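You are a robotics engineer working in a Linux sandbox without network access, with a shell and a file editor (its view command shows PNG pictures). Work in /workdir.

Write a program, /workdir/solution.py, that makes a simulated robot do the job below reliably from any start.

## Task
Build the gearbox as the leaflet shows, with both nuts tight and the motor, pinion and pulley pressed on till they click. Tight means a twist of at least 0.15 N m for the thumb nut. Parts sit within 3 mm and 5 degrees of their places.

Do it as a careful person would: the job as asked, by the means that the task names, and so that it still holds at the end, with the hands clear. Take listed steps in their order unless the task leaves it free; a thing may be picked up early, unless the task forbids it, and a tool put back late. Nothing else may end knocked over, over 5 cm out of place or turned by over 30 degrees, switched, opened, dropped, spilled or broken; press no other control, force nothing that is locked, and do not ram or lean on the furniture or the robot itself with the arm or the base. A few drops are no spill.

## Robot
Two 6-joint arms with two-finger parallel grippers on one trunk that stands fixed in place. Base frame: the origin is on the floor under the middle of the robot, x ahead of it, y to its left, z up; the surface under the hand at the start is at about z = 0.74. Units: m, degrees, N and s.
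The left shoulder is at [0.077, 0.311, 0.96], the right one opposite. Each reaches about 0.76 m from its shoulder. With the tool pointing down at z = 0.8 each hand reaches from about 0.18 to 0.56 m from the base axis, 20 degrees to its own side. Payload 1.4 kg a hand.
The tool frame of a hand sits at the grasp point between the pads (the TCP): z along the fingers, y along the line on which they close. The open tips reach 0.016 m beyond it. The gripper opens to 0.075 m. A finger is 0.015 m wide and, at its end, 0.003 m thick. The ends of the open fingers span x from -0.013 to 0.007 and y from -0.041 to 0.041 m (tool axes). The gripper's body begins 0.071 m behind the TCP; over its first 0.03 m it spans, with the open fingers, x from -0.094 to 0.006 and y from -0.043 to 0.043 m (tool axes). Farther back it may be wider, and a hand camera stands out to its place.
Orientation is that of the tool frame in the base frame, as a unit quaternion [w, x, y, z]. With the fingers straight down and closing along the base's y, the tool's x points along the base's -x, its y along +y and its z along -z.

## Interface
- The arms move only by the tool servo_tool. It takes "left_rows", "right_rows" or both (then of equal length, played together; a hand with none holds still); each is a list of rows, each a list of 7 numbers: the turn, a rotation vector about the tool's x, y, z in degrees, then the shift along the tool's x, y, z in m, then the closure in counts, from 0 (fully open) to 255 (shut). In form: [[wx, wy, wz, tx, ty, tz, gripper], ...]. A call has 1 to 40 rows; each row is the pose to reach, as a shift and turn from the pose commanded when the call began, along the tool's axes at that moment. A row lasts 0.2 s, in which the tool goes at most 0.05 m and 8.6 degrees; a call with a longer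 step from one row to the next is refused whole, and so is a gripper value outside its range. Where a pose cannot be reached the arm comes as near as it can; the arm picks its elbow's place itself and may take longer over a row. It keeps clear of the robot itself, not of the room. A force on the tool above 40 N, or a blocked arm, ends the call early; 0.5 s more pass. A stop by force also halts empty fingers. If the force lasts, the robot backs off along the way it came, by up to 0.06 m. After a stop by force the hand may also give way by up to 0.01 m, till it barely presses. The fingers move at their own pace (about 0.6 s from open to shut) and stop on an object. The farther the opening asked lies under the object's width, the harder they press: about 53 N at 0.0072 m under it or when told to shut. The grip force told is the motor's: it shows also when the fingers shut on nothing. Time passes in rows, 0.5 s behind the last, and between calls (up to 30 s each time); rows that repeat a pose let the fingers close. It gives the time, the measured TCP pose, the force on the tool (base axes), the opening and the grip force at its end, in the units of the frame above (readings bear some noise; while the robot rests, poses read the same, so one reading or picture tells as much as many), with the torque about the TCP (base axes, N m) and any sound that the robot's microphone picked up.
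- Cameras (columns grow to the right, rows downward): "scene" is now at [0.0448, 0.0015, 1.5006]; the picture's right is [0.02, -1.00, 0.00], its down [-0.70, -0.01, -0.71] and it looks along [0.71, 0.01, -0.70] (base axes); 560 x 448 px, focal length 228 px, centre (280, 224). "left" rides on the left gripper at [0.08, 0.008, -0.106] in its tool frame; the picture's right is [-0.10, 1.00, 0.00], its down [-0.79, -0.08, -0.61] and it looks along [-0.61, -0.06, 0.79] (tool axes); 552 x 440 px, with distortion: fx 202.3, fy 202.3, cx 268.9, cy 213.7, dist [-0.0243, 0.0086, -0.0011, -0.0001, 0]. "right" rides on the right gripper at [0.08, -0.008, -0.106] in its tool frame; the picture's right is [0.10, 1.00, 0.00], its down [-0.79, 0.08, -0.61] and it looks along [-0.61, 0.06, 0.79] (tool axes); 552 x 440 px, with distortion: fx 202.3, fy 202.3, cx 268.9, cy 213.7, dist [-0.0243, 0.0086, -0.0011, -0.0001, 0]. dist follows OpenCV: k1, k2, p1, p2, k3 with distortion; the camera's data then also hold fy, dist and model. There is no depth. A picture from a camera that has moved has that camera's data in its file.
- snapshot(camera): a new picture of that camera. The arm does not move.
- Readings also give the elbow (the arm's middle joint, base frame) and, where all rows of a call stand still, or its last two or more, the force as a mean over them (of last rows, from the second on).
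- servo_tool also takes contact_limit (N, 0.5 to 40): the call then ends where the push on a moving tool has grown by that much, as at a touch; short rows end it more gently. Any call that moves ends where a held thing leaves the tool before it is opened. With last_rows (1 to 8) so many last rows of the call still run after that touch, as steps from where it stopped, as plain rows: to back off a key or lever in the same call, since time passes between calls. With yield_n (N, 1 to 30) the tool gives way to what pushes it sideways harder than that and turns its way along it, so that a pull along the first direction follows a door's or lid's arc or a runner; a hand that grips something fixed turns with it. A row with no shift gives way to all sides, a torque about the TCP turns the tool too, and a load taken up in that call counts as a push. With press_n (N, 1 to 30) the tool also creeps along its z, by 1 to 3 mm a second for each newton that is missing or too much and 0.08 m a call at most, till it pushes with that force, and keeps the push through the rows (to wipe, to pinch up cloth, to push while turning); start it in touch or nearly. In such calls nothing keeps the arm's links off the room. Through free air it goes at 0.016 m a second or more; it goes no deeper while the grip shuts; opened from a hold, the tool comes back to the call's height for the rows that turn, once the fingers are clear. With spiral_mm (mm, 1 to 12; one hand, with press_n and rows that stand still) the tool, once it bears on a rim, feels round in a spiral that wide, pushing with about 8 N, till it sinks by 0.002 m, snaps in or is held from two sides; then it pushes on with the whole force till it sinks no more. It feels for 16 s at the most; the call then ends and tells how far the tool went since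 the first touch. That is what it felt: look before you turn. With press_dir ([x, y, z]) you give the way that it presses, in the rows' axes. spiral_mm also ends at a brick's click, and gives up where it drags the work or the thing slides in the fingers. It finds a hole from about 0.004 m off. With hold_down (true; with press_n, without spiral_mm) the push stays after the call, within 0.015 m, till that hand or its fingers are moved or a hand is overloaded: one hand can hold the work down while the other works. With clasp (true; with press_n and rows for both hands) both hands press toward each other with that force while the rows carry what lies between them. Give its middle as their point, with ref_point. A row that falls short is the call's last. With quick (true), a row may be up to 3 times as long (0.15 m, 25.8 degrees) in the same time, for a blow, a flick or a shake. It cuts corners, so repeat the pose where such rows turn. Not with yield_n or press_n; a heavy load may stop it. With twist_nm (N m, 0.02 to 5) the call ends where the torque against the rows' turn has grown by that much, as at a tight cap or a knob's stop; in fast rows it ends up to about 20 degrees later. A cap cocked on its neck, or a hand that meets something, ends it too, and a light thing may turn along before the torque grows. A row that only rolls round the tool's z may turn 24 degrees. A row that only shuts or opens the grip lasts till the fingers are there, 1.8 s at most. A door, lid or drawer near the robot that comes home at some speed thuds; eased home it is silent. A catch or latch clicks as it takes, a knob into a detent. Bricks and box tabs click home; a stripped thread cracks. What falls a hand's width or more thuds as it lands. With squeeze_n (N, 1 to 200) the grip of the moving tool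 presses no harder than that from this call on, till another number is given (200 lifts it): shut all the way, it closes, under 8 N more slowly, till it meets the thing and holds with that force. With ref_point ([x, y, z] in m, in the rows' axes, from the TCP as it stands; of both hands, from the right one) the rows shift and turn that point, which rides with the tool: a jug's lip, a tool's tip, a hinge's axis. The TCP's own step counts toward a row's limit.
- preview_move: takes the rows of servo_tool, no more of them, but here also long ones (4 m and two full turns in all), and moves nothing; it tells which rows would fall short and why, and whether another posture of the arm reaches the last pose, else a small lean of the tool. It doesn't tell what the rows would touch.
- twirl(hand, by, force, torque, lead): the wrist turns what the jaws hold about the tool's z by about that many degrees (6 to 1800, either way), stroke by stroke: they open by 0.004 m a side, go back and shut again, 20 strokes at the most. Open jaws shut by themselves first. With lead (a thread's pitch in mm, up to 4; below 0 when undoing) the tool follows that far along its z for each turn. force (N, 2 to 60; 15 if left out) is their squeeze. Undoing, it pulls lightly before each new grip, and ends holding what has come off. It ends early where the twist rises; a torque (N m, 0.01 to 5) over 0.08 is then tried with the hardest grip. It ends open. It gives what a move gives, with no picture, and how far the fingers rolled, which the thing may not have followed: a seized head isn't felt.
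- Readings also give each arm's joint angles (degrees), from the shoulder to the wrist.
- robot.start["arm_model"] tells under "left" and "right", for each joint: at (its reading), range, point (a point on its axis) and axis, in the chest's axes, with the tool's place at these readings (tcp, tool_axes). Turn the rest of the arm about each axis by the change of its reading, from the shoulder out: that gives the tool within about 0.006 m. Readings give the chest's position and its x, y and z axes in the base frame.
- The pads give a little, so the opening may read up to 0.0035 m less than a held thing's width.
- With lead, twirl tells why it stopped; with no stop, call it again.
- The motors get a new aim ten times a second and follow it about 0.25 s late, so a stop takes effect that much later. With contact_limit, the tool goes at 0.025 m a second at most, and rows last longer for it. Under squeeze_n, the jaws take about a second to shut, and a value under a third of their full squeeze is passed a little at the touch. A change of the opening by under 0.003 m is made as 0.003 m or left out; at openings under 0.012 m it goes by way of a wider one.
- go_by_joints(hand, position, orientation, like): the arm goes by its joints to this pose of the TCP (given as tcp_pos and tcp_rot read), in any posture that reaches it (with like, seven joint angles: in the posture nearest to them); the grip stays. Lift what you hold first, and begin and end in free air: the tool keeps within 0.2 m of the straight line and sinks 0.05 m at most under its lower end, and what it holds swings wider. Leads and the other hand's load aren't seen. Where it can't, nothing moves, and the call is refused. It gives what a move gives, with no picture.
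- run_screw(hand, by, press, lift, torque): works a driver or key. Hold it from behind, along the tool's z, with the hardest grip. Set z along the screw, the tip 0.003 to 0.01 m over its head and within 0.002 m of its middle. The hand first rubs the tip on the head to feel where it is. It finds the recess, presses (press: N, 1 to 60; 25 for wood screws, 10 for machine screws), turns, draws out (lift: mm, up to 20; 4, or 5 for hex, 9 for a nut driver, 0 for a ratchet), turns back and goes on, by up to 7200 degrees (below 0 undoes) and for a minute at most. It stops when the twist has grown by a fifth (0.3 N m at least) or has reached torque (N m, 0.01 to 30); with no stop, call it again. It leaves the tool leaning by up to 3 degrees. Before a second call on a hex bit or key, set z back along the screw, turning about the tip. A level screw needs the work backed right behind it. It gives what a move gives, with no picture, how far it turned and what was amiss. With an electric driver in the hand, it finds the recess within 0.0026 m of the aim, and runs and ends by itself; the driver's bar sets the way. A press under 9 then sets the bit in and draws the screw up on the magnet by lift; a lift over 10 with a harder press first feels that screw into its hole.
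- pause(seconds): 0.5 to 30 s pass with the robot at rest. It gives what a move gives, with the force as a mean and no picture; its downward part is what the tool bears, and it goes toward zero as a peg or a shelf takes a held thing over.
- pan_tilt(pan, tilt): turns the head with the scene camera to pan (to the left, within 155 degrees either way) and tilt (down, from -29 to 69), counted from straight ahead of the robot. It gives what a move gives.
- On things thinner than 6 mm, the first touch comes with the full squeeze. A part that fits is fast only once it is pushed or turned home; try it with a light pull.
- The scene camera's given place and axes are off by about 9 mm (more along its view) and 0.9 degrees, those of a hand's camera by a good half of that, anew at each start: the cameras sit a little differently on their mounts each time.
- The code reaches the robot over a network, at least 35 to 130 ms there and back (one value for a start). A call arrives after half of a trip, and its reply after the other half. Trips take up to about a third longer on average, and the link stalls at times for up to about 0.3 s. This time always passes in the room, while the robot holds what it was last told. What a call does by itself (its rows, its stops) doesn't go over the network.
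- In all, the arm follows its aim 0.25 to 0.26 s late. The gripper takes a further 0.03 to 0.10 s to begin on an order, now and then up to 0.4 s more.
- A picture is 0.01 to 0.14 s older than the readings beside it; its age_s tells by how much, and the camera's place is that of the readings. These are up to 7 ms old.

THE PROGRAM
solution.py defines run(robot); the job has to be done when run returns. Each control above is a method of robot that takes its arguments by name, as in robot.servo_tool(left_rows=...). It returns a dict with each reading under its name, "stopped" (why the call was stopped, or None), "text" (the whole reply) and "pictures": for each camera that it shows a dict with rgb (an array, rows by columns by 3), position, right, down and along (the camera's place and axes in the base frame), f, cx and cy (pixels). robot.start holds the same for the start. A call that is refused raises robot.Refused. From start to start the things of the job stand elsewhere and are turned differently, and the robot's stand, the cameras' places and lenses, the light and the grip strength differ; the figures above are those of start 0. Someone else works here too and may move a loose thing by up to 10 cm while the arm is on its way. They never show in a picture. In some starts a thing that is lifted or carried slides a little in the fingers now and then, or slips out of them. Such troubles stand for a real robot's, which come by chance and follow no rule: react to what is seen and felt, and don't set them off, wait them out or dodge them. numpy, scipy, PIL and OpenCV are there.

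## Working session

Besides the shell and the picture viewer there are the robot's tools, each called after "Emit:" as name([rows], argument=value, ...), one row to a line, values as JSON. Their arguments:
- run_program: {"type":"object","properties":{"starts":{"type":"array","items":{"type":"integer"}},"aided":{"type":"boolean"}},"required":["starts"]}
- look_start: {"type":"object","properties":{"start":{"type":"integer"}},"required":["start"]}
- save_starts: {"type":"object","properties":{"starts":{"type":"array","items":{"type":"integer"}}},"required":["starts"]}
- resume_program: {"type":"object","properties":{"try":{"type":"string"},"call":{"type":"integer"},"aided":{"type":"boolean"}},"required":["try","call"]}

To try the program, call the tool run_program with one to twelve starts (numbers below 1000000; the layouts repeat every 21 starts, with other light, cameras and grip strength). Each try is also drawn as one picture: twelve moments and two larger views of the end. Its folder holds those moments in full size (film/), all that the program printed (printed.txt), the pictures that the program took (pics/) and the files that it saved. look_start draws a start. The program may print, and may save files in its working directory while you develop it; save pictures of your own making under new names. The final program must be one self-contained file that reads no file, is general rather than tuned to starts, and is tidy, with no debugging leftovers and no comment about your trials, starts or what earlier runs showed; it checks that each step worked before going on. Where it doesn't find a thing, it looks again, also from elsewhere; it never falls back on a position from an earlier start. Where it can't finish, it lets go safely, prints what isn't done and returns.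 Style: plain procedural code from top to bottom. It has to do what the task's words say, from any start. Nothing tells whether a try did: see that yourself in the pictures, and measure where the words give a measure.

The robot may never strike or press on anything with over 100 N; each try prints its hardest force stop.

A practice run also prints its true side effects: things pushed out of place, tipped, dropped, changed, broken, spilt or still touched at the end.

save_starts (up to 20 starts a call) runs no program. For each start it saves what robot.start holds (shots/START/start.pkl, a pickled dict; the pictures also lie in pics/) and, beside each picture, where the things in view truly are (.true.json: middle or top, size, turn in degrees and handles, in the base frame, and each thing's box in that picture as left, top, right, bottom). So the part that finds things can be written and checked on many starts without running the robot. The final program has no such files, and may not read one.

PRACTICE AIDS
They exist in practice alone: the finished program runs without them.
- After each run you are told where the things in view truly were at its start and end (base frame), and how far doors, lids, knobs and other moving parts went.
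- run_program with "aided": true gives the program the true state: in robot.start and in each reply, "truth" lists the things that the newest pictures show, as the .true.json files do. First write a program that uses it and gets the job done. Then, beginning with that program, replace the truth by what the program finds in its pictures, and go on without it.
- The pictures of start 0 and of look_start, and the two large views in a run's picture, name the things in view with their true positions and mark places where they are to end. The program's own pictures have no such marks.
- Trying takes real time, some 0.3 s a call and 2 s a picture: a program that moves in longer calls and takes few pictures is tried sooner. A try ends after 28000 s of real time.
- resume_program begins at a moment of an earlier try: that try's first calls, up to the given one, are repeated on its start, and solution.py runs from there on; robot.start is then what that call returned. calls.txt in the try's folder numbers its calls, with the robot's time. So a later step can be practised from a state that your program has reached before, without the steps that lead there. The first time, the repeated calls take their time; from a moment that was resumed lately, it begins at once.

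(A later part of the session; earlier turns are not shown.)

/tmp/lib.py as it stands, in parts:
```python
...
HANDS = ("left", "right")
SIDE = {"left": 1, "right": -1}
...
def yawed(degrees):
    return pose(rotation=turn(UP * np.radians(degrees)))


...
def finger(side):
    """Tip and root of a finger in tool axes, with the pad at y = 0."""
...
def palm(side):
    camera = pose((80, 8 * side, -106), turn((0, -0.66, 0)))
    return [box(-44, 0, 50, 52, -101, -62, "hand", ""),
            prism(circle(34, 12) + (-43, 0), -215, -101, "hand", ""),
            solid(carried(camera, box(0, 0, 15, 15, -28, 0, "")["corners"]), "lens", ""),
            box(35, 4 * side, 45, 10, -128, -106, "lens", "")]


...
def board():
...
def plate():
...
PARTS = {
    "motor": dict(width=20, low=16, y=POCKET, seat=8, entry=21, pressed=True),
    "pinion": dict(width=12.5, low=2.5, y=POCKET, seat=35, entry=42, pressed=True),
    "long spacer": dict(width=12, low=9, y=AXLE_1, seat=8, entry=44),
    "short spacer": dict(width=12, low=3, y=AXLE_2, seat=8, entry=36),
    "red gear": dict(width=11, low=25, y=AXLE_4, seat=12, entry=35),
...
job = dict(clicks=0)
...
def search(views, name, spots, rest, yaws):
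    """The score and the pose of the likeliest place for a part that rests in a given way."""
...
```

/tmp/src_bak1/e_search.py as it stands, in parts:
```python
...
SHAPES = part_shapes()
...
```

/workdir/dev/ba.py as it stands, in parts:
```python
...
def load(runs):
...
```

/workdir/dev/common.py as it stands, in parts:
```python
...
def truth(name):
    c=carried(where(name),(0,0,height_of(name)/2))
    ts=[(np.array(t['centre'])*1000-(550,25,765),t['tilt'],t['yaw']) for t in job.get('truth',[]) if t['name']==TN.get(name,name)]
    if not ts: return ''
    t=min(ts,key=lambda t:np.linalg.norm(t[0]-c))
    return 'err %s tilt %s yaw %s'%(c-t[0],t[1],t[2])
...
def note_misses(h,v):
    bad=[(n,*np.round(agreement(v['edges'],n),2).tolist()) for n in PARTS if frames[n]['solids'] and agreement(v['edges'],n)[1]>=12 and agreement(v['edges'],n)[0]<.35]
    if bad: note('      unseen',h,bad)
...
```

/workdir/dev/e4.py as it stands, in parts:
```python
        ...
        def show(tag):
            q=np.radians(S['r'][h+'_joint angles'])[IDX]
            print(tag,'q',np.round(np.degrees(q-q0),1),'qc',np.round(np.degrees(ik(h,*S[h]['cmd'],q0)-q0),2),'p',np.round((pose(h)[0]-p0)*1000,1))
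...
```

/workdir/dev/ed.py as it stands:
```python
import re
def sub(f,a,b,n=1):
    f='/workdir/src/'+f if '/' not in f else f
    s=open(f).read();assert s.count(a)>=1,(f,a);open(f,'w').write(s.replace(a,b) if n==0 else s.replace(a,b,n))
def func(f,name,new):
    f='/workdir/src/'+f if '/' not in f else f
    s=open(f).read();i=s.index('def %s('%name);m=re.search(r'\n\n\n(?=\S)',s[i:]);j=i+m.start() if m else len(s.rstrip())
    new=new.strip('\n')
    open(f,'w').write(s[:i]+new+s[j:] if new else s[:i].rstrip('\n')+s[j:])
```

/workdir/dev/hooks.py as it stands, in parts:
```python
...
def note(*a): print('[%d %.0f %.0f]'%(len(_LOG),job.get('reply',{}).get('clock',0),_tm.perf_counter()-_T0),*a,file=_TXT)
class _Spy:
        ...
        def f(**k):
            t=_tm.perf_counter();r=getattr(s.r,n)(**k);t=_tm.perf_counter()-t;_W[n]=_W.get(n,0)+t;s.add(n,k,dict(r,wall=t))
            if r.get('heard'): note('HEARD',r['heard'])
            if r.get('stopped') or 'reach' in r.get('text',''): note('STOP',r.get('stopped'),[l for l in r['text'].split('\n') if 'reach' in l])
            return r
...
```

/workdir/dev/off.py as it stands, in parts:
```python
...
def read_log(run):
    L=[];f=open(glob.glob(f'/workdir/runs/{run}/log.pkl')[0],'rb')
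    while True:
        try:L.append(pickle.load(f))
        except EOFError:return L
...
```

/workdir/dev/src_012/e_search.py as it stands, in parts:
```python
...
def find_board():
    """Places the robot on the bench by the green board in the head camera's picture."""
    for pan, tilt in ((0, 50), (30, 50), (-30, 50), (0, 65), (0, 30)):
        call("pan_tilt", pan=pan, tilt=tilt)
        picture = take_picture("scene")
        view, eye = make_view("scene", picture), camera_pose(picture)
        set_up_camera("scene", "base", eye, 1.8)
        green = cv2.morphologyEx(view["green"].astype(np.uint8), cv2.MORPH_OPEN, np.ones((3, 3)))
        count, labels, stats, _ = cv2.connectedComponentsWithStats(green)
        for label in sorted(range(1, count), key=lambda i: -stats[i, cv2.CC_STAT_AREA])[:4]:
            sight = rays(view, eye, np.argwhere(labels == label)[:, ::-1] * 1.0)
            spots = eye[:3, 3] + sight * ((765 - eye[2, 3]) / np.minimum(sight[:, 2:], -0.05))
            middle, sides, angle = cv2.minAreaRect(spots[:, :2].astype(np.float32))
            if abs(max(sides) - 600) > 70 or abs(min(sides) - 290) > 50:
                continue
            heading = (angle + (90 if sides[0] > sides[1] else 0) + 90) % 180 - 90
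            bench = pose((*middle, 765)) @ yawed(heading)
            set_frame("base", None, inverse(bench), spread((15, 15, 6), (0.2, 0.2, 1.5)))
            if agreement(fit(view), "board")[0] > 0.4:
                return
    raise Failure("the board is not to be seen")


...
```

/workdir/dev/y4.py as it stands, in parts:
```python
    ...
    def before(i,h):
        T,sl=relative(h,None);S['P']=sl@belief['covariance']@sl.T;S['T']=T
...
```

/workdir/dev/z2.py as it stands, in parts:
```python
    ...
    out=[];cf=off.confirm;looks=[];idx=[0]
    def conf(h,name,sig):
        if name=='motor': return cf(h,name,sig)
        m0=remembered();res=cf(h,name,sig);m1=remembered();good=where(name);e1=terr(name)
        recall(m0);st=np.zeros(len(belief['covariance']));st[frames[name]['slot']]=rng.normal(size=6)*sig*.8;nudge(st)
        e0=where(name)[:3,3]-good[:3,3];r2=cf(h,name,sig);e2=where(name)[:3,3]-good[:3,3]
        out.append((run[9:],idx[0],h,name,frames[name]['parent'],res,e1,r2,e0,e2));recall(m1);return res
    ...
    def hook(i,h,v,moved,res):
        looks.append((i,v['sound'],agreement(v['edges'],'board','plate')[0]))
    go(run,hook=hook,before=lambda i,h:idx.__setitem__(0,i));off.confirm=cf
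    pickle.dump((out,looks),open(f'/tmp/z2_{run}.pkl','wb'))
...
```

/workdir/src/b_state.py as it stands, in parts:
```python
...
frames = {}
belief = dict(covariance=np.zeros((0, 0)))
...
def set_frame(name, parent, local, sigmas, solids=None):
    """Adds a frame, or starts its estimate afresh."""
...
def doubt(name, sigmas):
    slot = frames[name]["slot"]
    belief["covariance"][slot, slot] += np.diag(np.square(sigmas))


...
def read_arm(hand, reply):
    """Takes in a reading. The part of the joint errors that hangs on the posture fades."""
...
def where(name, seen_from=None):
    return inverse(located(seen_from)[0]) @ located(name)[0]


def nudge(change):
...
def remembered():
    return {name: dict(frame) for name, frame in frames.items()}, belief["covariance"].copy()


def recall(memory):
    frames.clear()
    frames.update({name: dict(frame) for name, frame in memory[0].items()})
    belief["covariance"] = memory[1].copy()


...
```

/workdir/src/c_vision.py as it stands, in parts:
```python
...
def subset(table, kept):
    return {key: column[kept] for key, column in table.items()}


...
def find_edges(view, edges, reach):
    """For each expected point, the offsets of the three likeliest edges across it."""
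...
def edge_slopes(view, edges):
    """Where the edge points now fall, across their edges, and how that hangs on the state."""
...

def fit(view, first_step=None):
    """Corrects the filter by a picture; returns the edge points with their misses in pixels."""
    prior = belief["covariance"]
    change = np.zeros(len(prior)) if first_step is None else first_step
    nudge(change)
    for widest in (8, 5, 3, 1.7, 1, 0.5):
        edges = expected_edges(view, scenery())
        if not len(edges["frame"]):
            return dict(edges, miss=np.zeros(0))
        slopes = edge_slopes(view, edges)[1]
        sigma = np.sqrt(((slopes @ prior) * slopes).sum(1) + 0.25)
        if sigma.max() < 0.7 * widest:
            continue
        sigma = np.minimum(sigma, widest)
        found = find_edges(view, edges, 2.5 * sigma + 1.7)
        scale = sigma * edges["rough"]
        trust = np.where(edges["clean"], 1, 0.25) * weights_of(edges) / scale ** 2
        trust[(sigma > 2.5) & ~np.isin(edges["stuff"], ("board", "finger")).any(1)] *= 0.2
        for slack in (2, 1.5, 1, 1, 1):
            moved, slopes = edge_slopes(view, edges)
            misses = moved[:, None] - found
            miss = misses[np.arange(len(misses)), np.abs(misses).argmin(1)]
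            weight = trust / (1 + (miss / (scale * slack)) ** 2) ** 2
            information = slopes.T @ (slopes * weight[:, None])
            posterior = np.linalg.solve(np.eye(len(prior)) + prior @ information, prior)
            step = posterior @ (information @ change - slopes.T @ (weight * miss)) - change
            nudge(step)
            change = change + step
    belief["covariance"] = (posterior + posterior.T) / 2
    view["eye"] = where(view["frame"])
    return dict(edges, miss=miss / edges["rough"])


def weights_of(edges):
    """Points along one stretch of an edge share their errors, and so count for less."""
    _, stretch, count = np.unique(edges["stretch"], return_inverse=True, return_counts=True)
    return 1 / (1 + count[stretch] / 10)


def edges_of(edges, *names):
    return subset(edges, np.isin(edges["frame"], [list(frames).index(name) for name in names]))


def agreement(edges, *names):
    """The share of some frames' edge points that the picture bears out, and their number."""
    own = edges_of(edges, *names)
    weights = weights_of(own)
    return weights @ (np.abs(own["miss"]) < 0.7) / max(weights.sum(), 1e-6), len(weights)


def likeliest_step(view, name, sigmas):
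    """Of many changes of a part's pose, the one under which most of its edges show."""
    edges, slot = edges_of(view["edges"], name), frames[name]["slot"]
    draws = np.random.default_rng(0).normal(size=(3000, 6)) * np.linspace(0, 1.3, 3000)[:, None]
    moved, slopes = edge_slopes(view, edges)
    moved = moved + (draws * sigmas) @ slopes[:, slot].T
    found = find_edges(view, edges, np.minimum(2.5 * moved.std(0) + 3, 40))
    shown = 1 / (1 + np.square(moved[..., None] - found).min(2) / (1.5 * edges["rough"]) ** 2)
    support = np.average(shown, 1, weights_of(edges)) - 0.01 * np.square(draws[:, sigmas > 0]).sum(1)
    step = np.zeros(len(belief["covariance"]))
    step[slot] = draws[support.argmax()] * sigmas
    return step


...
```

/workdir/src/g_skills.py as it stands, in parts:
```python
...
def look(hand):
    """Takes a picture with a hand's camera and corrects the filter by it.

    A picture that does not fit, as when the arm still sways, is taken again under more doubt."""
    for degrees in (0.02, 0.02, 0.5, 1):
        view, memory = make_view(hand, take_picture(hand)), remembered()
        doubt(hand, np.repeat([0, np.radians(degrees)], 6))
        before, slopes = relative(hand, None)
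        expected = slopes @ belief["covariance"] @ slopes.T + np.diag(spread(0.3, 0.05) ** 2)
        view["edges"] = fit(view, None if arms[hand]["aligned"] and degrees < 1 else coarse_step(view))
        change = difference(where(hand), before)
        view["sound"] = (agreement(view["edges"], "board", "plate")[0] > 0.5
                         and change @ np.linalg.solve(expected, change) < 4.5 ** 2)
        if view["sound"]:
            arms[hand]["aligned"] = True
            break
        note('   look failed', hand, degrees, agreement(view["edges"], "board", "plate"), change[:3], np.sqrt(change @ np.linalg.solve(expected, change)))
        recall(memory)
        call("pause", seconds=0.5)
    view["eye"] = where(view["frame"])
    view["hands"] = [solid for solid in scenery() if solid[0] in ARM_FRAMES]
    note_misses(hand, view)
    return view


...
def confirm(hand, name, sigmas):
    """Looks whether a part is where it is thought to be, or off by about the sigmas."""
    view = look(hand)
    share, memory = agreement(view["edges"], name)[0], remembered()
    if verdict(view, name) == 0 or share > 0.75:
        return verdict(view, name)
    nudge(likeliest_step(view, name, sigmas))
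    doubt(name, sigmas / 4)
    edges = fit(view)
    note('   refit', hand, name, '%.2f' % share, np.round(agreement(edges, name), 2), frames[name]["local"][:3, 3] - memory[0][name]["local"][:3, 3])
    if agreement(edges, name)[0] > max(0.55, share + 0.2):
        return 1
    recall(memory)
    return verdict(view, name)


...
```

```bash
cd /workdir/dev; cat > z3.py <<'E'
import pickle,glob,numpy as np
np.set_printoptions(precision=1,suppress=True,linewidth=200)
A=[o for f in sorted(glob.glob('/tmp/z2_*.pkl')) if not f.endswith('start2.pkl') for o in pickle.load(open(f,'rb'))[0]]
print(len(A))
print('plain: verdict<=0 or error>2')
for o in A:
    if o[5]<0 or np.hypot(*o[6][:2])>2: print(*o[:7])
print('perturbed')
ok=[o for o in A if o[5]>0]
n=lambda v:np.linalg.norm(v)
print(len(ok),'found',sum(o[7]>0 and n(o[9])<2 for o in ok),'refused',sum(o[7]<0 for o in ok),'none',sum(o[7]==0 for o in ok),'wrong',sum(o[7]>0 and n(o[9])>=2 for o in ok))
for o in ok:
    if o[7]<0 or n(o[9])>=2.5: print(*o[:5],o[7],o[8],o[9])
E
python3 z3.py; head -30 ../runs/012_start10/dev.txt | tail -14
```

```text
367
plain: verdict<=0 or error>2
0 73 right bridge right 0 [6.3 0.2 2.8]
0 75 right bridge right 0 [-36.7 -18.3 -50.5]
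0 76 left bridge right -1 [-11.8  -3.9  -8.4]
4 111 left short spacer left 1 [-3.2  0.7 -4.8]
4 112 right short spacer left -1 [-3.   0.6 -4.9]
4 115 left short spacer None 1 [-2.7  0.6 -2.7]
4 116 right short spacer None -1 [-2.5  0.5 -2.9]
5 124 left pinion left 1 [-3.   1.4 -6.1]
5 125 right pinion left 0 [-2.   1.3 -6.2]
5 128 left pinion left 1 [-2.7  1.  -6.9]
5 129 right pinion left 0 [-2.6  1.  -6.9]
5 132 left pinion left 1 [-2.9  1.  -6.7]
5 136 left pinion None 0 [-12.3   7.2  17.4]
5 137 right pinion None 0 [-12.3   7.2  17.4]
5 164 left long spacer None -1 [-4.5  1.   3.5]
7 95 left bridge None -1 [-9.2  1.6  6.3]
7 97 left bridge None -1 [-9.2  1.6  6.4]
perturbed
351 found 227 refused 30 none 7 wrong 87
0 32 right first sleeve right 1 [4.4 4.1 7.1] [0.5 0.3 5.9]
0 33 left first sleeve right 1 [-4.6 -3.  -4.3] [ 0.3 -0.3 -3.9]
0 47 right second sleeve right 1 [-2.5  2.8  1.6] [-2.2 -1.2  1.7]
0 56 left second sleeve right 1 [ 1.3  0.6 -1.7] [ 0.3  0.2 -4.6]
0 90 left bridge right 1 [-2.7 -2.1  7. ] [-1.8 -0.2  4.3]
0 95 right bridge right 0 [-0.3  2.5 -1.3] [-0.3  2.5 -1.3]
0 99 left bridge right -1 [-0.4 -3.2  0.9] [-0.4 -3.2  0.9]
0 103 left bridge right 1 [ 1.4 -2.1 -1.7] [ 0.5 -4.5  0.5]
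0 107 right bridge right -1 [ 0.7  4.  -6.2] [ 2.2  2.9 -5. ]
0 119 left bridge right 1 [-0.9 -4.   2.1] [-0.9 -4.1  2. ]
0 123 left bridge right 1 [-1.7  2.7  4. ] [-1.1 -0.   2.4]
0 126 left bridge right 1 [-0.3 -2.9  0.9] [-0.3 -2.9  1. ]
0 130 left bridge right 1 [-2.6 -4.   6.6] [-2.6 -4.   6.6]
0 134 right bridge right -1 [-2.5 -4.3  0.9] [-0.9 -5.8  2.3]
0 138 left bridge right -1 [-0.6 -2.1  1.3] [-0.6 -2.2  1.3]
0 147 right bridge right -1 [-0.9  0.3  0.9] [-0.8  0.6  2.4]
0 148 left bridge right 1 [-1.7  3.8  3.5] [-1.7  3.7  3.5]
0 151 left bridge right -1 [ 1.3 -1.6 -3.4] [ 1.3 -1.7 -3.4]
1 34 left first sleeve right 1 [-0.1 -0.4 -2.7] [ 0.2 -0.4 -5.8]
1 50 right second sleeve right 1 [-3.   0.3  1.2] [-1.8 -1.1  1.6]
1 68 left bridge None -1 [8.3 0.9 0. ] [8.3 0.9 0. ]
1 70 left bridge None -1 [-5.3 -5.4  0. ] [-5.3 -5.4  0. ]
1 90 left bridge left 0 [5.  0.6 1.3] [ 4.3 -0.2  0.2]
1 92 left bridge left 1 [ 1.1  1.8 -2.1] [ 1.   3.3 -2. ]
1 100 left bridge left -1 [ 1.   1.1 -1. ] [ 0.6  0.3 -1.2]
1 101 right bridge left -1 [ 0.8 -3.  -1.7] [ 0.8 -3.  -1.7]
1 104 left bridge None 1 [ 1.9  2.1 -0.3] [ 1.2  2.1 -1.6]
1 116 left first nut left 1 [ 6.1 -2.6 -1. ] [ 6.2 -2.4 -1.3]
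1 123 left first nut left 1 [ 7.  -4.4 -2.5] [ 8.3 -2.6 -1.7]
11 74 right pinion left 1 [ 2.5 -1.  -4.2] [ 2.6 -1.1 -4.3]
11 91 left long spacer left 1 [-0.3 -5.1 -0.4] [ 0.6 -3.1 -1.9]
11 104 left long spacer None 0 [ 1.9 -2.5  1.5] [ 2.  -2.4  0.6]
11 115 left short spacer left 1 [-6.4 -0.   0.3] [-4.7  1.3  1.4]
11 127 left short spacer None 1 [3.3 0.4 0.5] [ 1.9 -1.3 -1.4]
11 170 left blue gear left -1 [-2.2  7.4 -2.7] [-2.6  6.4 -2.9]
11 175 right blue gear None 1 [-3.9  0.2 -0.5] [-3.7 -1.   0.5]
11 185 left yellow gear left 1 [-0.1 -4.8  2.9] [ 0.4 -2.7 -1. ]
11 195 right yellow gear left -1 [-1.4  3.5 -5.4] [-1.4  3.5 -5.4]
11 209 left white gear left 1 [ 1.8 -7.1 -0.9] [ 2.  -5.7 -2. ]
11 210 right white gear left 1 [ 1.2 -3.4 -1.8] [ 1.3 -3.9 -0.2]
11 218 left white gear left 1 [-0.5  1.3  2. ] [-0.5  1.9  3.2]
11 222 left white gear None 1 [ 3.3 -1.3 -0.2] [ 2.5 -1.7 -1. ]
11 234 right pulley right 1 [-5.9 -1.  -2.5] [-4.8 -2.3  1.5]
3 42 right red gear None 1 [-1.6  0.1 -5. ] [-0.6 -0.4 -5.4]
3 50 right pulley right -1 [-1.7  1.4  4.4] [-1.9 -1.1  3.5]
3 60 right pulley right -1 [ 0.7  1.1 -5.3] [ 0.8  0.6 -5.8]
3 76 left first nut left 1 [-1.2  2.1  3.9] [-3.4  4.   1.8]
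3 77 right first nut left -1 [ 0.3 -1.1  0.2] [ 0.5 -1.3  0.2]
3 81 left first nut left 1 [-1.1  1.  -7.4] [ 2.6 -3.4 -0.4]
4 53 left pinion left 1 [ 3.  -3.1  0.8] [ 2.5 -1.1 -1.2]
4 54 right pinion left 0 [-0.6 -0.1  6.1] [-0.6 -0.1  6.1]
4 64 left pinion left -1 [ 8.7 -3.2  7.1] [ 7.9 -5.1  6.6]
4 65 right pinion left 0 [ 4.6 -2.1  6.4] [ 4.8 -2.2  6.3]
4 69 right pinion None 1 [ 1.4  2.9 -0.4] [ 2.   2.5 -1.1]
4 92 right long spacer None 1 [-1.7 -2.9  0.8] [-2.5 -0.5  1.2]
4 98 left short spacer None -1 [-1.3  7.1  0. ] [-1.3  7.1  0. ]
4 103 left short spacer left 1 [ 3.  -1.6  3.7] [ 3.1 -1.2 -1.4]
4 111 left short spacer left 1 [-2.6  0.8  3. ] [-2.5  1.1  2.7]
4 146 left blue gear None 1 [ 1.2 -4.   0. ] [ 1.2 -4.   0. ]
4 151 right blue gear left 1 [ 1.5 -2.6  0.7] [ 1.4 -2.4  0.8]
4 160 right blue gear left 1 [ 0.4 -0.9  4.5] [ 0.5 -1.   4.4]
4 163 left blue gear None 1 [-0.2 -2.8  0.6] [ 0.1 -2.7 -0.7]
4 184 left yellow gear left 1 [ 2.9 -3.3  1.7] [ 2.1 -5.9 -1.9]
4 185 right yellow gear left 1 [-2.2  6.   3.1] [-0.6  2.4  1.9]
4 195 left white gear None -1 [-6.1 -4.8  0. ] [-6.1 -4.8  0. ]
4 208 right white gear left 1 [ 1.8 -5.1  5.7] [ 1.8 -5.2  5.7]
4 223 left pulley right -1 [-3.9 -2.4 -4.8] [-3.9 -2.4 -4.8]
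5 107 left pinion None -1 [2.3 7.7 0. ] [2.3 7.7 0. ]
5 124 left pinion left -1 [-1.7  0.4  7.6] [-0.9  0.4  7.6]
5 128 left pinion left 1 [-0.5  0.6  4.8] [-3.6  1.6  3.5]
5 133 right pinion left -1 [-4.1  1.6  4.1] [-4.1  1.6  4.1]
6 29 right first sleeve right 1 [-2.4  2.2  5.1] [-2.4 -1.3  0.2]
6 36 right first sleeve right 1 [-3.4 -3.6 -3. ] [-3.9 -2.6 -3.5]
6 58 right second sleeve right 1 [ 0.6  0.6 -5.2] [ 0.7  0.5 -5.2]
6 59 left second sleeve right 1 [ 1.8  0.8 -1.3] [ 0.1 -0.3 -4.1]
6 63 right second sleeve None 1 [-2.7 -2.7  3.4] [-3.  -2.4  3.3]
6 75 right bridge right 1 [-1.2  0.1  0.1] [-3.5 -0.1 12.3]
6 77 right bridge right 0 [-1.6  4.4  3. ] [-1.6  4.4  3. ]
6 108 right second nut right 1 [ 0.8  1.1 -5.9] [ 4.8  1.6 -2.3]
7 30 right first sleeve right 1 [0.6 3.  6.8] [0.6 0.4 3.3]
7 38 right first sleeve right 1 [-1.3 -1.2 -0.7] [-1.4 -1.2 -2.2]
7 64 right second sleeve right 1 [-3.2 -2.1  2.3] [-3.  -1.8  3. ]
7 75 left bridge None -1 [-7.1 -9.5 -0. ] [-7.1 -9.5  0. ]
7 78 left bridge left 1 [ 2.3 -0.7 -0.1] [ 0.3 -4.2  8.9]
8 42 right first sleeve right 1 [-4.5 -2.2  9.7] [-4.5 -2.6  8.6]
8 57 right second sleeve right 1 [0.2 3.2 2.5] [0.9 0.7 2.5]
8 65 right second sleeve right 1 [ 2.   1.1 -0. ] [ 2.2  1.2 -0.5]
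8 70 right second sleeve None 1 [-0.6 -1.  -2.4] [-1.  -0.7 -2.2]
8 75 left bridge None -1 [ -1.2 -10.2   0. ] [ -1.2 -10.2   0. ]
8 77 left bridge None -1 [ 8.7  0.5 -0. ] [8.7 0.5 0. ]
8 85 left bridge left -1 [-1.5 -2.7  4.8] [-1.3  0.1  3.9]
8 98 left bridge left -1 [-3.5 -7.   8.5] [-3.5 -6.9  8.3]
8 103 right bridge None 1 [ 1.5  2.8 -0.6] [ 2.9  1.4 -1.2]
8 119 right second nut right 1 [ 4.9  1.9 -1. ] [ 4.6  1.8 -1.9]
9 26 right red gear right 1 [-5.3  1.4  2.6] [-2.7 -1.5  1.4]
9 38 right red gear None 1 [ 0.4 -1.6  2.8] [-1.7 -1.1  1.7]
9 59 left pulley right -1 [-0.4 -0.3 -2.1] [-0.6 -0.4 -2. ]
9 62 right pulley right 1 [3.4 1.7 6.4] [ 6.3  3.4 -2.1]
9 63 left pulley right -1 [-0.1 -0.1 -6.7] [-0.1 -0.  -6.7]
9 81 right second nut right 1 [ 3.8  3.9 -5.8] [ 4.7  3.  -2.3]
9 88 left second nut right -1 [-5.6 -2.9  2.3] [-5.6 -2.9  2.3]
[16 34 106]    watch (array([ -5.1 , -91.54,  67.29]), np.float64(38.0))
[19 38 118]    refit left motor [ 0.48 86.  ] [-0.76  0.25  0.  ]
[21 42 126]    settle [0.49 0.48 0.84]
[21 42 126] pick [-94.03 165.22   0.  ] off [-0.49 -0.48 -0.84]
[22 44 134] gap 14.1 51.0
[23 45 139] FAILURE the fingers missed the motor
[25 45 143] [{'name': 'gearbox motor', 'centre': [0.455, 0.191, 0.782], 'size': [0.02, 0.015, 0.034], 'yaw': -102.0, 'tilt': 0, 'foot_top_z': [0.765, 0.799]}]
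[33 59 175] search motor [-92. 163.   0.] 67.5 0.2784030192625412
[33 59 176] ===== motor left 31 59.99999999999999 -7.5
[34 64 186]    watch (array([-25.63, -76.85,  67.65]), np.float64(5.0))
[36 67 194]       unseen right [('second nut', 0.24, 68.0)]
[39 70 201]    refit left motor [ 0.54 97.  ] [1.02 1.52 0.  ]
[39 70 201]    settle [0.35 1.9  1.38]
[39 70 201] pick [-93.65 166.65   0.  ] off [-0.35 -1.9  -1.38]
```

```bash
cd /workdir; awk -F'[][ ]' '$2>=96 && $2<=117' runs/012_start4/dev.txt | cut -c1-230; echo; awk -F'[][ ]' '$2>=104 && $2<=138' runs/012_start5/dev.txt | cut -c1-230
```

```text
[98 151 626]       unseen left [('white gear', 0.35, 83.0)]
[98 151 626]    settle [ 1.9  -1.44  0.41]
[99 153 629]    settle [-1.15  0.63 -0.21]
[99 153 629] pick [ 85.5  165.25   0.  ] off [ 1.15 -0.63  0.21]
[100 154 637] gap 10.0 58.3
[102 159 657]    watch (array([ -58.37, -130.23,   80.75]), np.float64(18.0))
[104 159 662]    refit right short spacer [ 0.53 17.  ] [ 0.68 -0.    0.2 ]
[104 159 662]    held [1, 1] [ 1.53 -0.01 36.79] tilt [ 0.28 -0.19] yaw -19.9 in hand [ 9.17 -0.02 18.71] 36.9 err [ 0.18 -0.86  0.29] tilt 0 yaw -89.0
[104 159 662]    settle [-1.62  0.09 -4.81]
[105 162 670]    settle [0.37 0.47 2.62]
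[106 164 677]    settle [-0.41 -0.41 -0.9 ]
[107 165 687]    down [ 0.69  0.43 26.26] F [-0.4, 0.0, 3.4] M [0.07, 0.08, 0.01] lead [ 0.13  0.92  0.44 -0.33  0.22  0.22] gap 10.0 58.1
[108 169 720]    wiggle [-0.53  0.78 22.06] F [-0.1, 0.6, 0.6] M [-0.02, -0.03, -0.01] lead [0.09 0.95 0.37 2.72 0.05 0.12] gap 10.0 58.1
[109 171 738]    seat [-0.59  0.04 -0.21] F [2.8, -1.9, 0.9] M [0.05, 0.1, 0.02] lead [ 0.01  0.97  0.6   1.79 -0.05 -0.18] gap 10.0 57.8
[112 172 757]    held [1, 1] [-0.33  0.14  0.31] tilt [-0.06  0.14] yaw -19.9 in hand [ 8.77 -0.06 18.14] 36.8 err [ 0.29 -0.66 -0.19] tilt 0 yaw -89.0
[116 175 774] LEFT short spacer [1, 1] [-0.18  0.21  0.15] [-0.89  0.51] clicks 0 err [ 0.34 -0.54  0.65] tilt 0 yaw -89.0
[116 175 776] ===== red gear right 36 80.0 30
[117 182 787]    watch (array([-65.9 ,  97.03,  47.67]), np.float64(-8.0))

[104 166 1006]    watch (array([-59.65, -64.63,  55.12]), np.float64(-15.000000000000002))
[107 169 1016]       unseen left [('motor', 0.2, 51.0)]
[109 172 1023]       unseen left [('motor', 0.33, 21.0)]
[109 172 1023]    settle [ 0.12  0.94 -0.49]
[109 172 1023] pick [-35.23 165.09   8.23] off [-0.12 -0.94  0.49]
[110 174 1031] gap 9.9 52.3
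[112 178 1054]    watch (array([-59.65, -64.63,  55.12]), np.float64(-15.000000000000002))
[114 178 1064]    held [1, 1] [ 0.14  1.04 12.18] tilt [-0.   -0.17] yaw -19.8 in hand [ 6.86 -0.01 19.26] 31.2 err [ 0.1  -0.09  0.18] tilt 0 yaw -89.0
[114 178 1064]    settle [-0.13 -0.96 -1.19]
[115 181 1075]    settle [-0.33  0.16  1.27]
[116 182 1086]    down [ 3.28 -0.68  7.18] F [0.8, -0.9, 2.7] M [-0.02, 0.08, -0.02] lead [0.16 1.1  0.51 0.17 0.24 0.2 ] gap 9.9 52.1
[117 186 1115]    wiggle [ 3.06 -0.15  3.84] F [0.1, 0.5, 0.6] M [-0.04, -0.09, 0.0] lead [ 0.12  0.97  0.5   2.98 -0.04  0.07] gap 9.9 52.5
[118 187 1125]    seat [ 3.58 -0.19  2.21] F [4.2, -1.3, 2.0] M [0.01, -0.02, 0.02] lead [0.17 1.16 0.73 2.14 0.08 0.09] gap 9.9 51.8
[119 188 1136]    press 7 [3.57 1.05 1.17] F [0.1, -0.6, 6.4] M [0.02, -0.04, 0.01] lead [0.31 2.6  1.58 4.27 0.12 0.21] gap 9.9 51.5
[120 189 1147]    press 11 [ 2.85  0.34 -0.28] F [-1.6, 1.4, 9.3] M [-0.02, -0.11, 0.01] lead [ 0.18  3.96  2.52  6.37 -0.02  0.33] gap 9.9 52.3
[121 190 1158]    press 15 [ 2.04  0.75 -1.18] F [2.8, -0.9, 14.1] M [-0.08, -0.17, -0.02] lead [ 0.15  5.57  3.05  8.73 -0.2   0.32] gap 9.9 51.7
[122 190 1173] STOP stopped in row 2 (left hand): the arm was blocked; the commanded pose is now the measured one []
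[122 192 1173]    press 19 [ 8.42 -2.6   2.45] F [1.7, -0.9, -0.4] M [-0.07, -0.09, -0.02] lead [0. 0. 0. 0. 0. 0.] gap 9.9 51.5
[124 192 1188]       unseen left [('motor', 0.32, 69.0)]
[124 192 1188]    refit left pinion [ 0.1 10. ] [0.01 0.   0.  ]
[124 192 1188]    refit left pinion [ 0.1 10. ] [0.03 0.   0.02]
[125 192 1201]       unseen right [('motor', 0.13, 39.0)]
[125 192 1201]    held [-1, 1] [ 5.48 -1.62  1.58] tilt [-1.23  0.39] yaw -20.1 in hand [ 6.93 -0.01 19.22] 31.2 err [0.31 0.3  0.58] tilt 1 yaw -89.0
[126 197 1237]    wiggle [ 3.83 -0.22  1.32] F [-0.6, 0.8, 2.6] M [-0.01, -0.11, 0.01] lead [ 0.01  1.04  1.12  2.3  -0.37  0.33] gap 9.9 52.2
[128 198 1249]       unseen left [('motor', 0.22, 58.0)]
[129 198 1254]       unseen right [('motor', 0.2, 35.0)]
[129 198 1254]    held [1, 1] [ 4.2  -1.11  1.92] tilt [-0.57 -0.19] yaw -20.2 in hand [ 6.71  0.   19.27] 31.6 err [ 0.09 -0.24 -0.08] tilt 1 yaw -89.0
[130 202 1283]    wiggle [ 3.63 -0.66  1.51] F [3.0, -0.5, 1.4] M [-0.05, -0.1, -0.01] lead [-0.05  1.19  0.7   2.8  -0.44  0.28] gap 9.9 52.8
[132 204 1295]       unseen left [('motor', 0.21, 57.0)]
[133 204 1301]       unseen right [('motor', 0.15, 34.0)]
[133 204 1301]    held [1, 1] [ 4.03 -1.14  2.32] tilt [-0.73 -0.12] yaw -20.2 in hand [ 6.64  0.   19.17] 31.8 err [-0.11 -0.25  0.32] tilt 1 yaw -89.0
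[136 208 1317]       unseen left [('motor', 0.2, 50.0), ('pinion', 0.06, 34.0)]
[136 208 1317]    refit left pinion [ 0.06 32.  ] [-0.04  0.02 -0.14]
[136 208 1318]    refit left pinion [ 0.12 32.  ] [-0.58 -0.11 -0.96]
[137 208 1321]       unseen right [('motor', 0.23, 35.0), ('pinion', 0.22, 27.0)]
[137 208 1321]    refit right pinion [ 0.3 27. ] [-0.09  0.1  -0.05]
[137 208 1321]    refit right pinion [ 0.33 27.  ] [-0.31  0.51  0.09]
[137 208 1321] LEFT pinion [-1, -1] [ 3.99 -1.1   1.41] [-0.76 -0.09] clicks 0 err [-12.16   6.79  28.41] tilt 90 yaw 108.0
[137 208 1324] ===== long spacer left 36 -19.999999999999996 0
```

```bash
cd /workdir; for s in 0 1 2 3 4 5 6 7 8 9 11; do echo "-- $s"; grep "=====\|held" runs/012_start$s/dev.txt | python3 -c "
import sys,re
o=''
for l in sys.stdin:
    if '=====' in l: o+='\n'+re.search(r'===== (.*?) (left|right) (\d+)',l).group(0)[6:]+': '
    elif 'in hand' in l:
        m=re.search(r'in hand \[(.*?)\] (\S+)(?: err \[(.*?)\])?',l);a=[float(x) for x in m.group(1).split()];e=[float(x) for x in (m.group(3) or '0 0 0').split()]
        o+='(%.1f %.1f %s e%.1f) '%(a[0],a[2],m.group(2),sum(x*x for x in e)**.5)
print(o[1:])" | cut -c1-170; done
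```

```text
-- 0
first sleeve right 48: (22.9 33.5 48.2 e1.0) (22.8 33.5 48.1 e0.5) 
second sleeve right 36: (18.9 35.8 36.0 e0.6) (18.6 36.1 35.9 e0.6) 
bridge right 45: (4.2 13.9 45.0 e15.6) (4.0 13.9 44.7 e5.9) (3.9 13.9 44.6 e5.6) (4.0 13.8 44.5 e6.2) (3.9 13.9 44.5 e6.3) (3.9 13.9 44.4 e6.5) (3.9 14.0 44.5 e6.2) (3.8 
-- 1
first sleeve right 48: (22.8 33.1 47.4 e0.4) (22.8 33.1 47.0 e0.7) 
second sleeve right 42: (19.1 33.7 41.3 e0.9) (19.1 33.9 41.3 e0.7) 
bridge left 45: 
bridge left 45: (4.5 13.8 44.6 e0.9) (4.3 13.8 44.2 e0.8) 
first nut left 42: (6.7 21.0 43.2 e0.4) (6.7 21.2 42.9 e0.6) (6.6 21.1 43.2 e0.6) 
-- 2
first sleeve right 48: (25.1 33.4 48.6 e0.8) (25.0 33.4 48.3 e0.6) 
second sleeve right 42: (17.9 33.7 41.7 e0.7) (17.9 34.1 41.9 e0.6) 
bridge right 45: (3.7 17.0 44.9 e26.5) (5.1 17.4 45.9 e16.0) (4.9 17.4 45.4 e15.5) (4.9 17.4 45.4 e14.8) (4.9 17.4 44.5 e11.0) (4.4 17.6 43.8 e11.4) (4.2 17.4 43.4 e12.9)
-- 3
red gear right 31: (17.6 37.9 31.6 e0.5) (17.7 38.0 31.6 e0.5) 
pulley right 31: (6.9 18.4 30.5 e0.9) (6.9 18.4 30.6 e0.3) 
first nut left 48: (8.7 20.3 48.2 e1.0) (8.5 20.4 48.0 e0.5) 
-- 4
motor left 26: (12.6 30.3 25.4 e1.0) (12.6 30.1 25.7 e1.0) 
pinion left 26: (5.7 17.9 26.3 e0.9) (5.7 17.9 26.2 e0.8) 
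long spacer left 26: (8.0 23.4 25.9 e0.7) (8.0 23.1 25.7 e0.8) 
short spacer left 36: (9.2 18.7 36.9 e0.9) (8.8 18.1 36.8 e0.7) 
red gear right 36: (18.8 36.1 36.6 e0.5) (19.1 35.7 36.7 e0.8) 
blue gear left 42: (8.0 21.1 42.5 e0.7) (8.0 20.9 42.6 e0.7) 
yellow gear left 42: (7.1 21.9 41.9 e0.6) (7.4 21.9 42.5 e0.6) 
white gear left 36: (7.5 21.2 35.8 e1.0) (7.4 21.2 36.0 e0.9) 
pulley right 36: (4.9 18.2 35.9 e0.5) (4.9 18.3 36.1 e0.7) 
-- 5
motor left 26: (13.6 30.1 27.6 e1.2) (13.6 29.8 28.0 e0.5) (13.8 29.6 28.3 e0.6) (13.9 29.4 28.9 e0.6) (14.5 30.1 28.8 e0.8) (14.3 29.6 29.8 e0.7) (14.3 29.6 29.9 e0.9) (
pinion left 31: (6.9 19.3 31.2 e0.2) (6.9 19.2 31.2 e0.7) (6.7 19.3 31.6 e0.3) (6.6 19.2 31.8 e0.4) 
long spacer left 36: 
long spacer left 36: 
-- 6
first sleeve right 48: (22.1 33.2 47.9 e1.0) (22.0 33.3 47.8 e0.3) 
second sleeve right 42: (20.5 34.4 41.9 e0.7) (20.5 34.1 42.1 e0.5) 
bridge right 45: (3.2 15.7 44.3 e0.5) (3.2 15.6 44.0 e0.6) 
second nut right 31: (7.2 21.7 31.7 e0.6) (7.2 21.7 31.8 e0.8) 
-- 7
first sleeve right 48: (23.2 32.5 47.4 e0.8) (23.3 32.4 47.7 e0.2) 
second sleeve right 48: (22.6 31.7 48.1 e1.9) (22.4 32.3 48.2 e0.9) 
bridge left 45: 
bridge left 45: 
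-- 8
first sleeve right 48: (22.7 32.5 48.0 e2.2) (22.6 32.3 48.7 e0.6) (22.7 32.2 49.1 e0.8) 
second sleeve right 42: (19.7 33.2 42.1 e0.8) (19.6 33.2 41.7 e0.7) 
bridge left 45: (3.5 14.9 45.2 e0.7) (3.4 15.0 45.6 e0.9) (3.4 14.9 45.5 e0.6) 
second nut right 31: (6.8 18.7 31.9 e0.4) (7.0 18.8 32.5 e0.8) 
-- 9
red gear right 36: (22.8 36.1 36.8 e0.7) (23.0 36.0 36.7 e0.6) 
pulley right 36: (5.1 18.5 35.8 e1.2) (5.1 18.5 35.8 e0.7) (5.1 18.5 35.8 e0.5) 
second nut right 31: (6.8 22.0 31.1 e0.6) (6.5 22.2 31.4 e0.4) 
-- 11
motor left 26: (11.4 29.1 25.0 e0.4) (11.2 29.0 24.6 e0.9) 
pinion left 26: (5.9 18.3 26.0 e0.7) (6.2 18.2 26.2 e0.6) 
long spacer left 26: (10.8 23.6 27.3 e0.5) (10.7 23.7 27.2 e1.0) 
short spacer left 36: (7.2 18.3 36.4 e1.0) (7.2 18.3 36.4 e0.6) 
red gear right 36: (20.0 35.4 37.0 e0.5) (20.1 35.3 37.2 e0.9) 
blue gear left 42: (8.5 20.6 42.7 e1.0) (8.7 20.4 43.0 e0.6) 
yellow gear left 42: (7.6 21.7 41.9 e0.8) (7.7 21.9 42.4 e0.6) 
white gear left 36: (7.7 21.4 36.2 e0.6) (7.7 21.3 36.2 e0.8) 
pulley right 36: (5.7 17.8 36.4 e0.3) (5.6 17.9 36.2 e0.9) 
```

```bash
cd /workdir; python3 - <<'E'
import sys;sys.path.insert(0,'/workdir/dev')
from ed import *
sub('c_vision.py','''def fit(view, first_step=None):
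    """Corrects the filter by a picture; returns the edge points with their misses in pixels."""
    prior = belief["covariance"]
''','''def fit(view, first_step=None):
    """Corrects the filter by a picture, and notes its edge points with their misses in pixels."""
    prior = posterior = belief["covariance"]
''')
sub('c_vision.py','''            return dict(edges, miss=np.zeros(0))
''','''            miss = np.zeros(0)
            break
''')
sub('c_vision.py','''    view["eye"] = where(view["frame"])
    return dict(edges, miss=miss / edges["rough"])
''','''    view.update(eye=where(view["frame"]), edges=dict(edges, miss=miss / edges["rough"]))
''')
sub('c_vision.py','''        if sigma.max() < 0.7 * widest:
''','''        if sigma.max() < 0.7 * widest:
''')
func('c_vision.py','edges_of','''
def edges_of(view, *names):
    numbers = [list(frames).index(name) for name in names]
    return subset(view["edges"], np.isin(view["edges"]["frame"], numbers))
''')
func('c_vision.py','agreement','''
def agreement(views, *names):
    """The share of some frames' edge points that the pictures bear out, and their number."""
    tables = [edges_of(view, *names) for view in views]
    borne = sum(weights_of(edges) @ (np.abs(edges["miss"]) < 0.7) for edges in tables)
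    total = sum(weights_of(edges).sum() for edges in tables)
    return borne / max(total, 1e-6), sum(len(edges["miss"]) for edges in tables)
''')
func('c_vision.py','likeliest_step','''
def likeliest_step(views, name, sigmas):
    """Of many changes of a part's pose, the one under which most of its edges show."""
    draws = np.random.default_rng(0).normal(size=(4000, 6)) * np.linspace(0, 1.3, 4000)[:, None]
    slot, shown, weights = frames[name]["slot"], [], []
    for view in views:
        edges = edges_of(view, name)
        if len(edges["miss"]):
            moved, slopes = edge_slopes(view, edges)
            moved = moved + (draws * sigmas) @ slopes[:, slot].T
            found = find_edges(view, edges, np.minimum(2.5 * moved.std(0) + 3, 40))
            misses = np.abs(moved[..., None] - found).min(2)
            shown.append(1 / (1 + (misses / 1.5 / edges["rough"]) ** 2))
            weights.append(weights_of(edges))
    support = np.average(np.hstack(shown), 1, np.hstack(weights))
    step = np.zeros(len(belief["covariance"]))
    step[slot] = sigmas * draws[np.argmax(support - 0.01 * np.square(draws) @ (sigmas > 0))]
    return step
''')
sub('e_search.py','''            if agreement(fit(view), "board")[0] > 0.4:''','''            fit(view)
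            if agreement([view], "board")[0] > 0.4:''')
sub('g_skills.py','''view["edges"] = fit(view, None''','''fit(view, None''')
sub('g_skills.py','''agreement(view["edges"], "board"''','''agreement([view], "board"''',0)
func('g_skills.py','verdict','')
func('g_skills.py','confirm','''
def confirm(name, sigmas, *hands):
    """Looks whether a part is where it is thought to be, or off by about the sigmas.

    Gives 1 if the pictures bear out its place, -1 if they speak against it, else 0."""
    views = [view for view in map(look, hands) if view["sound"]]
    share, count = agreement(views, name)
    if count < 10:
        return 0
    if share < 0.7:
        memory = remembered()
        nudge(likeliest_step(views, name, sigmas))
        doubt(name, sigmas / 4)
        for view in views:
            fit(view)
        note('   refit', hands, name, '%.2f' % share, count, np.round(agreement(views, name), 2), frames[name]["local"][:3, 3] - memory[0][name]["local"][:3, 3])
        if agreement(views, name)[0] > max(0.55, share + 0.2):
            return 1
        recall(memory)
    return 1 if share > 0.42 else -1
''')
E
cd dev; cat > ref.py <<'E'
# re-filters a run's recorded events with the current src.  usage: from ref import *; go(run,until,hook)
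import os;os.environ.setdefault('SRC','a-i')
from off import *
import off
exec(open('/workdir/dev/common.py').read().split('def note_status')[0])
VERB=[0]
off.note=lambda *a: VERB[0] and print('      ',*a)
off.call=lambda *a,**k:0
off.note_misses=lambda *a:0
def events(run):
    EV,PIC=pickle.load(open(f'/workdir/runs/{run}/events.pkl','rb'));out=[]
    for n,i,a in EV:
        if run<'013' and n=='confirm':
            if out[-1][0]=='confirm' and out[-1][2][0]==a[1] and out[-1][2][2]!=a[0] and len(out[-1][2])==3: out[-1]=(n,out[-1][1],out[-1][2]+(a[0],));continue
            a=(a[1],a[2],a[0])
        if run<'013' and n=='set_frame' and a[0]=='motor': a=(a[0],a[1],a[2]@yawed(90),*a[3:])
        out.append((n,i,a))
    return out,PIC
def go(run,until=1e9,hook=None,before=None):
    L=read_log(run);EV,PIC=events(run)
    for n,i,a in EV:
        if i>=until: break
        if n=='set_up': continue
        if n=='state':
            for d,s in zip((frames,belief,arms),a): d.clear();d.update(s)
            frames['board']['solids']=board();frames['plate']['solids']=plate()
            for h in HANDS:
                frames[h]['solids']=palm(SIDE[h])
                for s in(-1,1): frames[h,s]['solids']=finger(s)
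        elif n=='reply':
            for h in HANDS: read_arm(h,L[i][2])
        elif n=='set_frame': set_frame(*a[:4],SHAPES[a[0]] if a[4] else None)
        elif n in('look','confirm'):
            def tp(c):
                j=next(j for j in range(i+1,len(L)) if L[j][0]=='snapshot' and L[j][1]['camera']==c);r=L[j][2]
                job['truth']=r.get('truth',[])+[t for t in seen if t['name'] not in [u['name'] for u in r.get('truth',[])]];seen[:]=job['truth']
                return dict(r['pictures'][c],rgb=np.array(Image.open(PIC[j]).convert('RGB')),index=j+1)
            off.take_picture=tp;seen=[]
            lk=off.look;got=[];m={h:where(h) for h in HANDS}
            off.look=lambda h:got.append((h,lk(h))) or got[-1][1]
            if before: before(i+2,n,a)
            res=getattr(off,n)(*a);off.look=lk
            for k,(h,v) in enumerate(got[:2]):
                if hook: hook(i+2+k,h,v,where(h)[:3,3]-m[h][:3,3],res if n=='confirm' else None)
        else: getattr(off,n)(*a)
def line(i,h,v,moved,res):
    held=[n for n in PARTS if frames[n]['parent'] in HANDS]
    print(i,h,'ok ' if v['sound'] else 'BAD',*['%.2f/%d'%agreement([v],n) for n in('board','plate')],'moved',moved,'eye z %.0f'%v['eye'][2,3],res if res is not None else '',*[(n,'%.2f/%d'%agreement([v],n),truth(n)) for n in held])
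if __name__=='__main__':
    lo,hi=map(int,sys.argv[2:4]);VERB[0]=len(sys.argv)>4
    go(sys.argv[1],hi,lambda i,*a:i>=lo and line(i,*a))
E
sed -i "s/agreement(v\['edges'\],n)/agreement([v],n)/g" common.py x6.py
python3 - <<'E'
s=open('/workdir/dev/z2.py').read()
s=s.replace("def conf(h,name,sig):","def conf(name,sig,*h):").replace("cf(h,name,sig)","cf(name,sig,*h)").replace("agreement(v['edges'],'board'","agreement([v],'board'").replace("lambda i,h:idx","lambda i,*h:idx")
s=s.replace("if name=='motor':","if name=='motor' or (run=='012_start5' and idx[0]>105):").replace("go(run,hook","go(run,84 if run=='012_start2' else 1e9,hook")
open('/workdir/dev/z2.py','w').write(s)
E
rm /tmp/z2_*; export OMP_NUM_THREADS=1; (time python3 z2.py 012_start{0,1,3,4,6}) > /tmp/o1 2>&1 & python3 z2.py 012_start{2,5,7,8,9,11} > /tmp/o2 2>&1; wait; cat /tmp/o1 /tmp/o2 | cut -c1-200; sed -i "s/ if not f.endswith('start2.pkl')//" z3.py; python3 z3.py
```

```text
012_start0 32 unsound [(15, np.False_, np.float64(0.42188212914960554)), (65, np.False_, np.float64(0.24854925795821728)), (66, np.False_, np.float64(0.22383237699028988)), (67, np.False_, np.float64(
012_start1 23 unsound [] [0.59 0.65 0.75]
012_start3 14 unsound [] [0.67 0.73 0.81]
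012_start4 40 unsound [] [0.66 0.69 0.79]
012_start6 20 unsound [] [0.53 0.72 0.82]

real	4m15.438s
user	4m12.375s
sys	0m0.831s
012_start2 14 unsound [] [0.69 0.72 0.79]
012_start5 0 unsound [] [0.69 0.72 0.82]
012_start7 15 unsound [] [0.69 0.73 0.81]
012_start8 22 unsound [] [0.66 0.72 0.79]
012_start9 15 unsound [] [0.71 0.73 0.82]
012_start11 40 unsound [] [0.68 0.72 0.81]
235
plain: verdict<=0 or error>2
0 73 ('right',) bridge right 0 [6.3 0.2 2.8]
0 75 ('right', 'left') bridge right -1 [-11.8  -3.9  -8.4]
2 79 ('right', 'left') bridge right 1 [14.5  7.9 20.9]
7 95 ('left',) bridge None -1 [-9.2  1.6  6.3]
7 97 ('left',) bridge None -1 [-9.1  1.6  6.3]
perturbed
229 found 193 refused 14 none 0 wrong 22
0 55 ('right', 'left') second sleeve right 1 [-1.  -0.5 -1.9] [-0.1  0.1 -3.9]
0 82 ('right', 'left') bridge right 1 [-3.6 -5.7 -2. ] [-4.  -6.5 -0.6]
0 85 ('right', 'left') bridge right -1 [-0.5 -1.9 -1.8] [-0.6 -1.9 -1.9]
0 107 ('right', 'left') bridge right -1 [-2.  -7.9  1. ] [-2.  -7.9  0.8]
0 129 ('right', 'left') bridge right -1 [-0.8 -3.4  7.8] [-0.8 -3.3  7.7]
0 134 ('right', 'left') bridge right -1 [-1.7  4.7 -1.3] [-1.7  4.7 -1.4]
1 19 ('right',) first sleeve None -1 [  4.3 -14.    0. ] [  4.3 -14.    0. ]
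1 70 ('left',) bridge None -1 [ 2.1 -1.1  0. ] [ 2.1 -1.1  0. ]
1 90 ('left',) bridge left 1 [3.7 6.3 3.7] [2.5 1.6 9.2]
11 198 ('left', 'right') yellow gear None 1 [0.5 3.2 0.9] [-0.3  2.6  0.5]
11 209 ('left', 'right') white gear left -1 [-1.7  2.1  9.8] [-1.2  3.1  9.9]
11 218 ('left', 'right') white gear left 1 [ 0.9 -3.2  4.5] [ 1.2 -3.3  1.7]
2 79 ('right', 'left') bridge right 1 [-19.2  -5.4 -26.7] [-19.   -6.6 -27.3]
4 87 ('left', 'right') long spacer left -1 [ 0.1  6.2 -0.4] [-0.7  5.  -1.3]
4 98 ('left',) short spacer None -1 [-1.1  2.5  0. ] [-1.1  2.5  0. ]
4 103 ('left', 'right') short spacer left -1 [-3.1  0.7 -1.1] [-2.7  1.3 -2.2]
4 111 ('left', 'right') short spacer left -1 [-1.9  0.4 -2.1] [-1.5  0.6 -3. ]
6 58 ('right', 'left') second sleeve right 1 [6.7 3.4 8.6] [0.1 0.  6.1]
6 75 ('right',) bridge right 1 [ 1.7  3.  -7.1] [ 0.6  2.8 -0.7]
7 38 ('right', 'left') first sleeve right 1 [ 2.6  2.3 -0.8] [-0.1 -0.  -3.2]
7 56 ('right', 'left') second sleeve right 1 [-0.2  1.7  4.9] [0.1 0.1 4.3]
7 78 ('left',) bridge left 1 [-0.4  2.1  8.9] [-0.9  1.   7.4]
8 42 ('right', 'left') first sleeve right 1 [ 3.   1.8 -4.5] [ 2.9  1.4 -5.2]
8 77 ('left',) bridge None -1 [-7.4  3.  -0. ] [-7.4  3.   0. ]
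8 83 ('left',) bridge left -1 [ 3.4 -0.3 -0.3] [ 1.8 -0.5 -2.7]
8 85 ('left', 'right') bridge left -1 [-0.7  0.   1.6] [-0.3  2.5  0.8]
9 62 ('right', 'left') pulley right 1 [-2.6 -1.1  1.1] [-2.6 -1.2  1. ]
```

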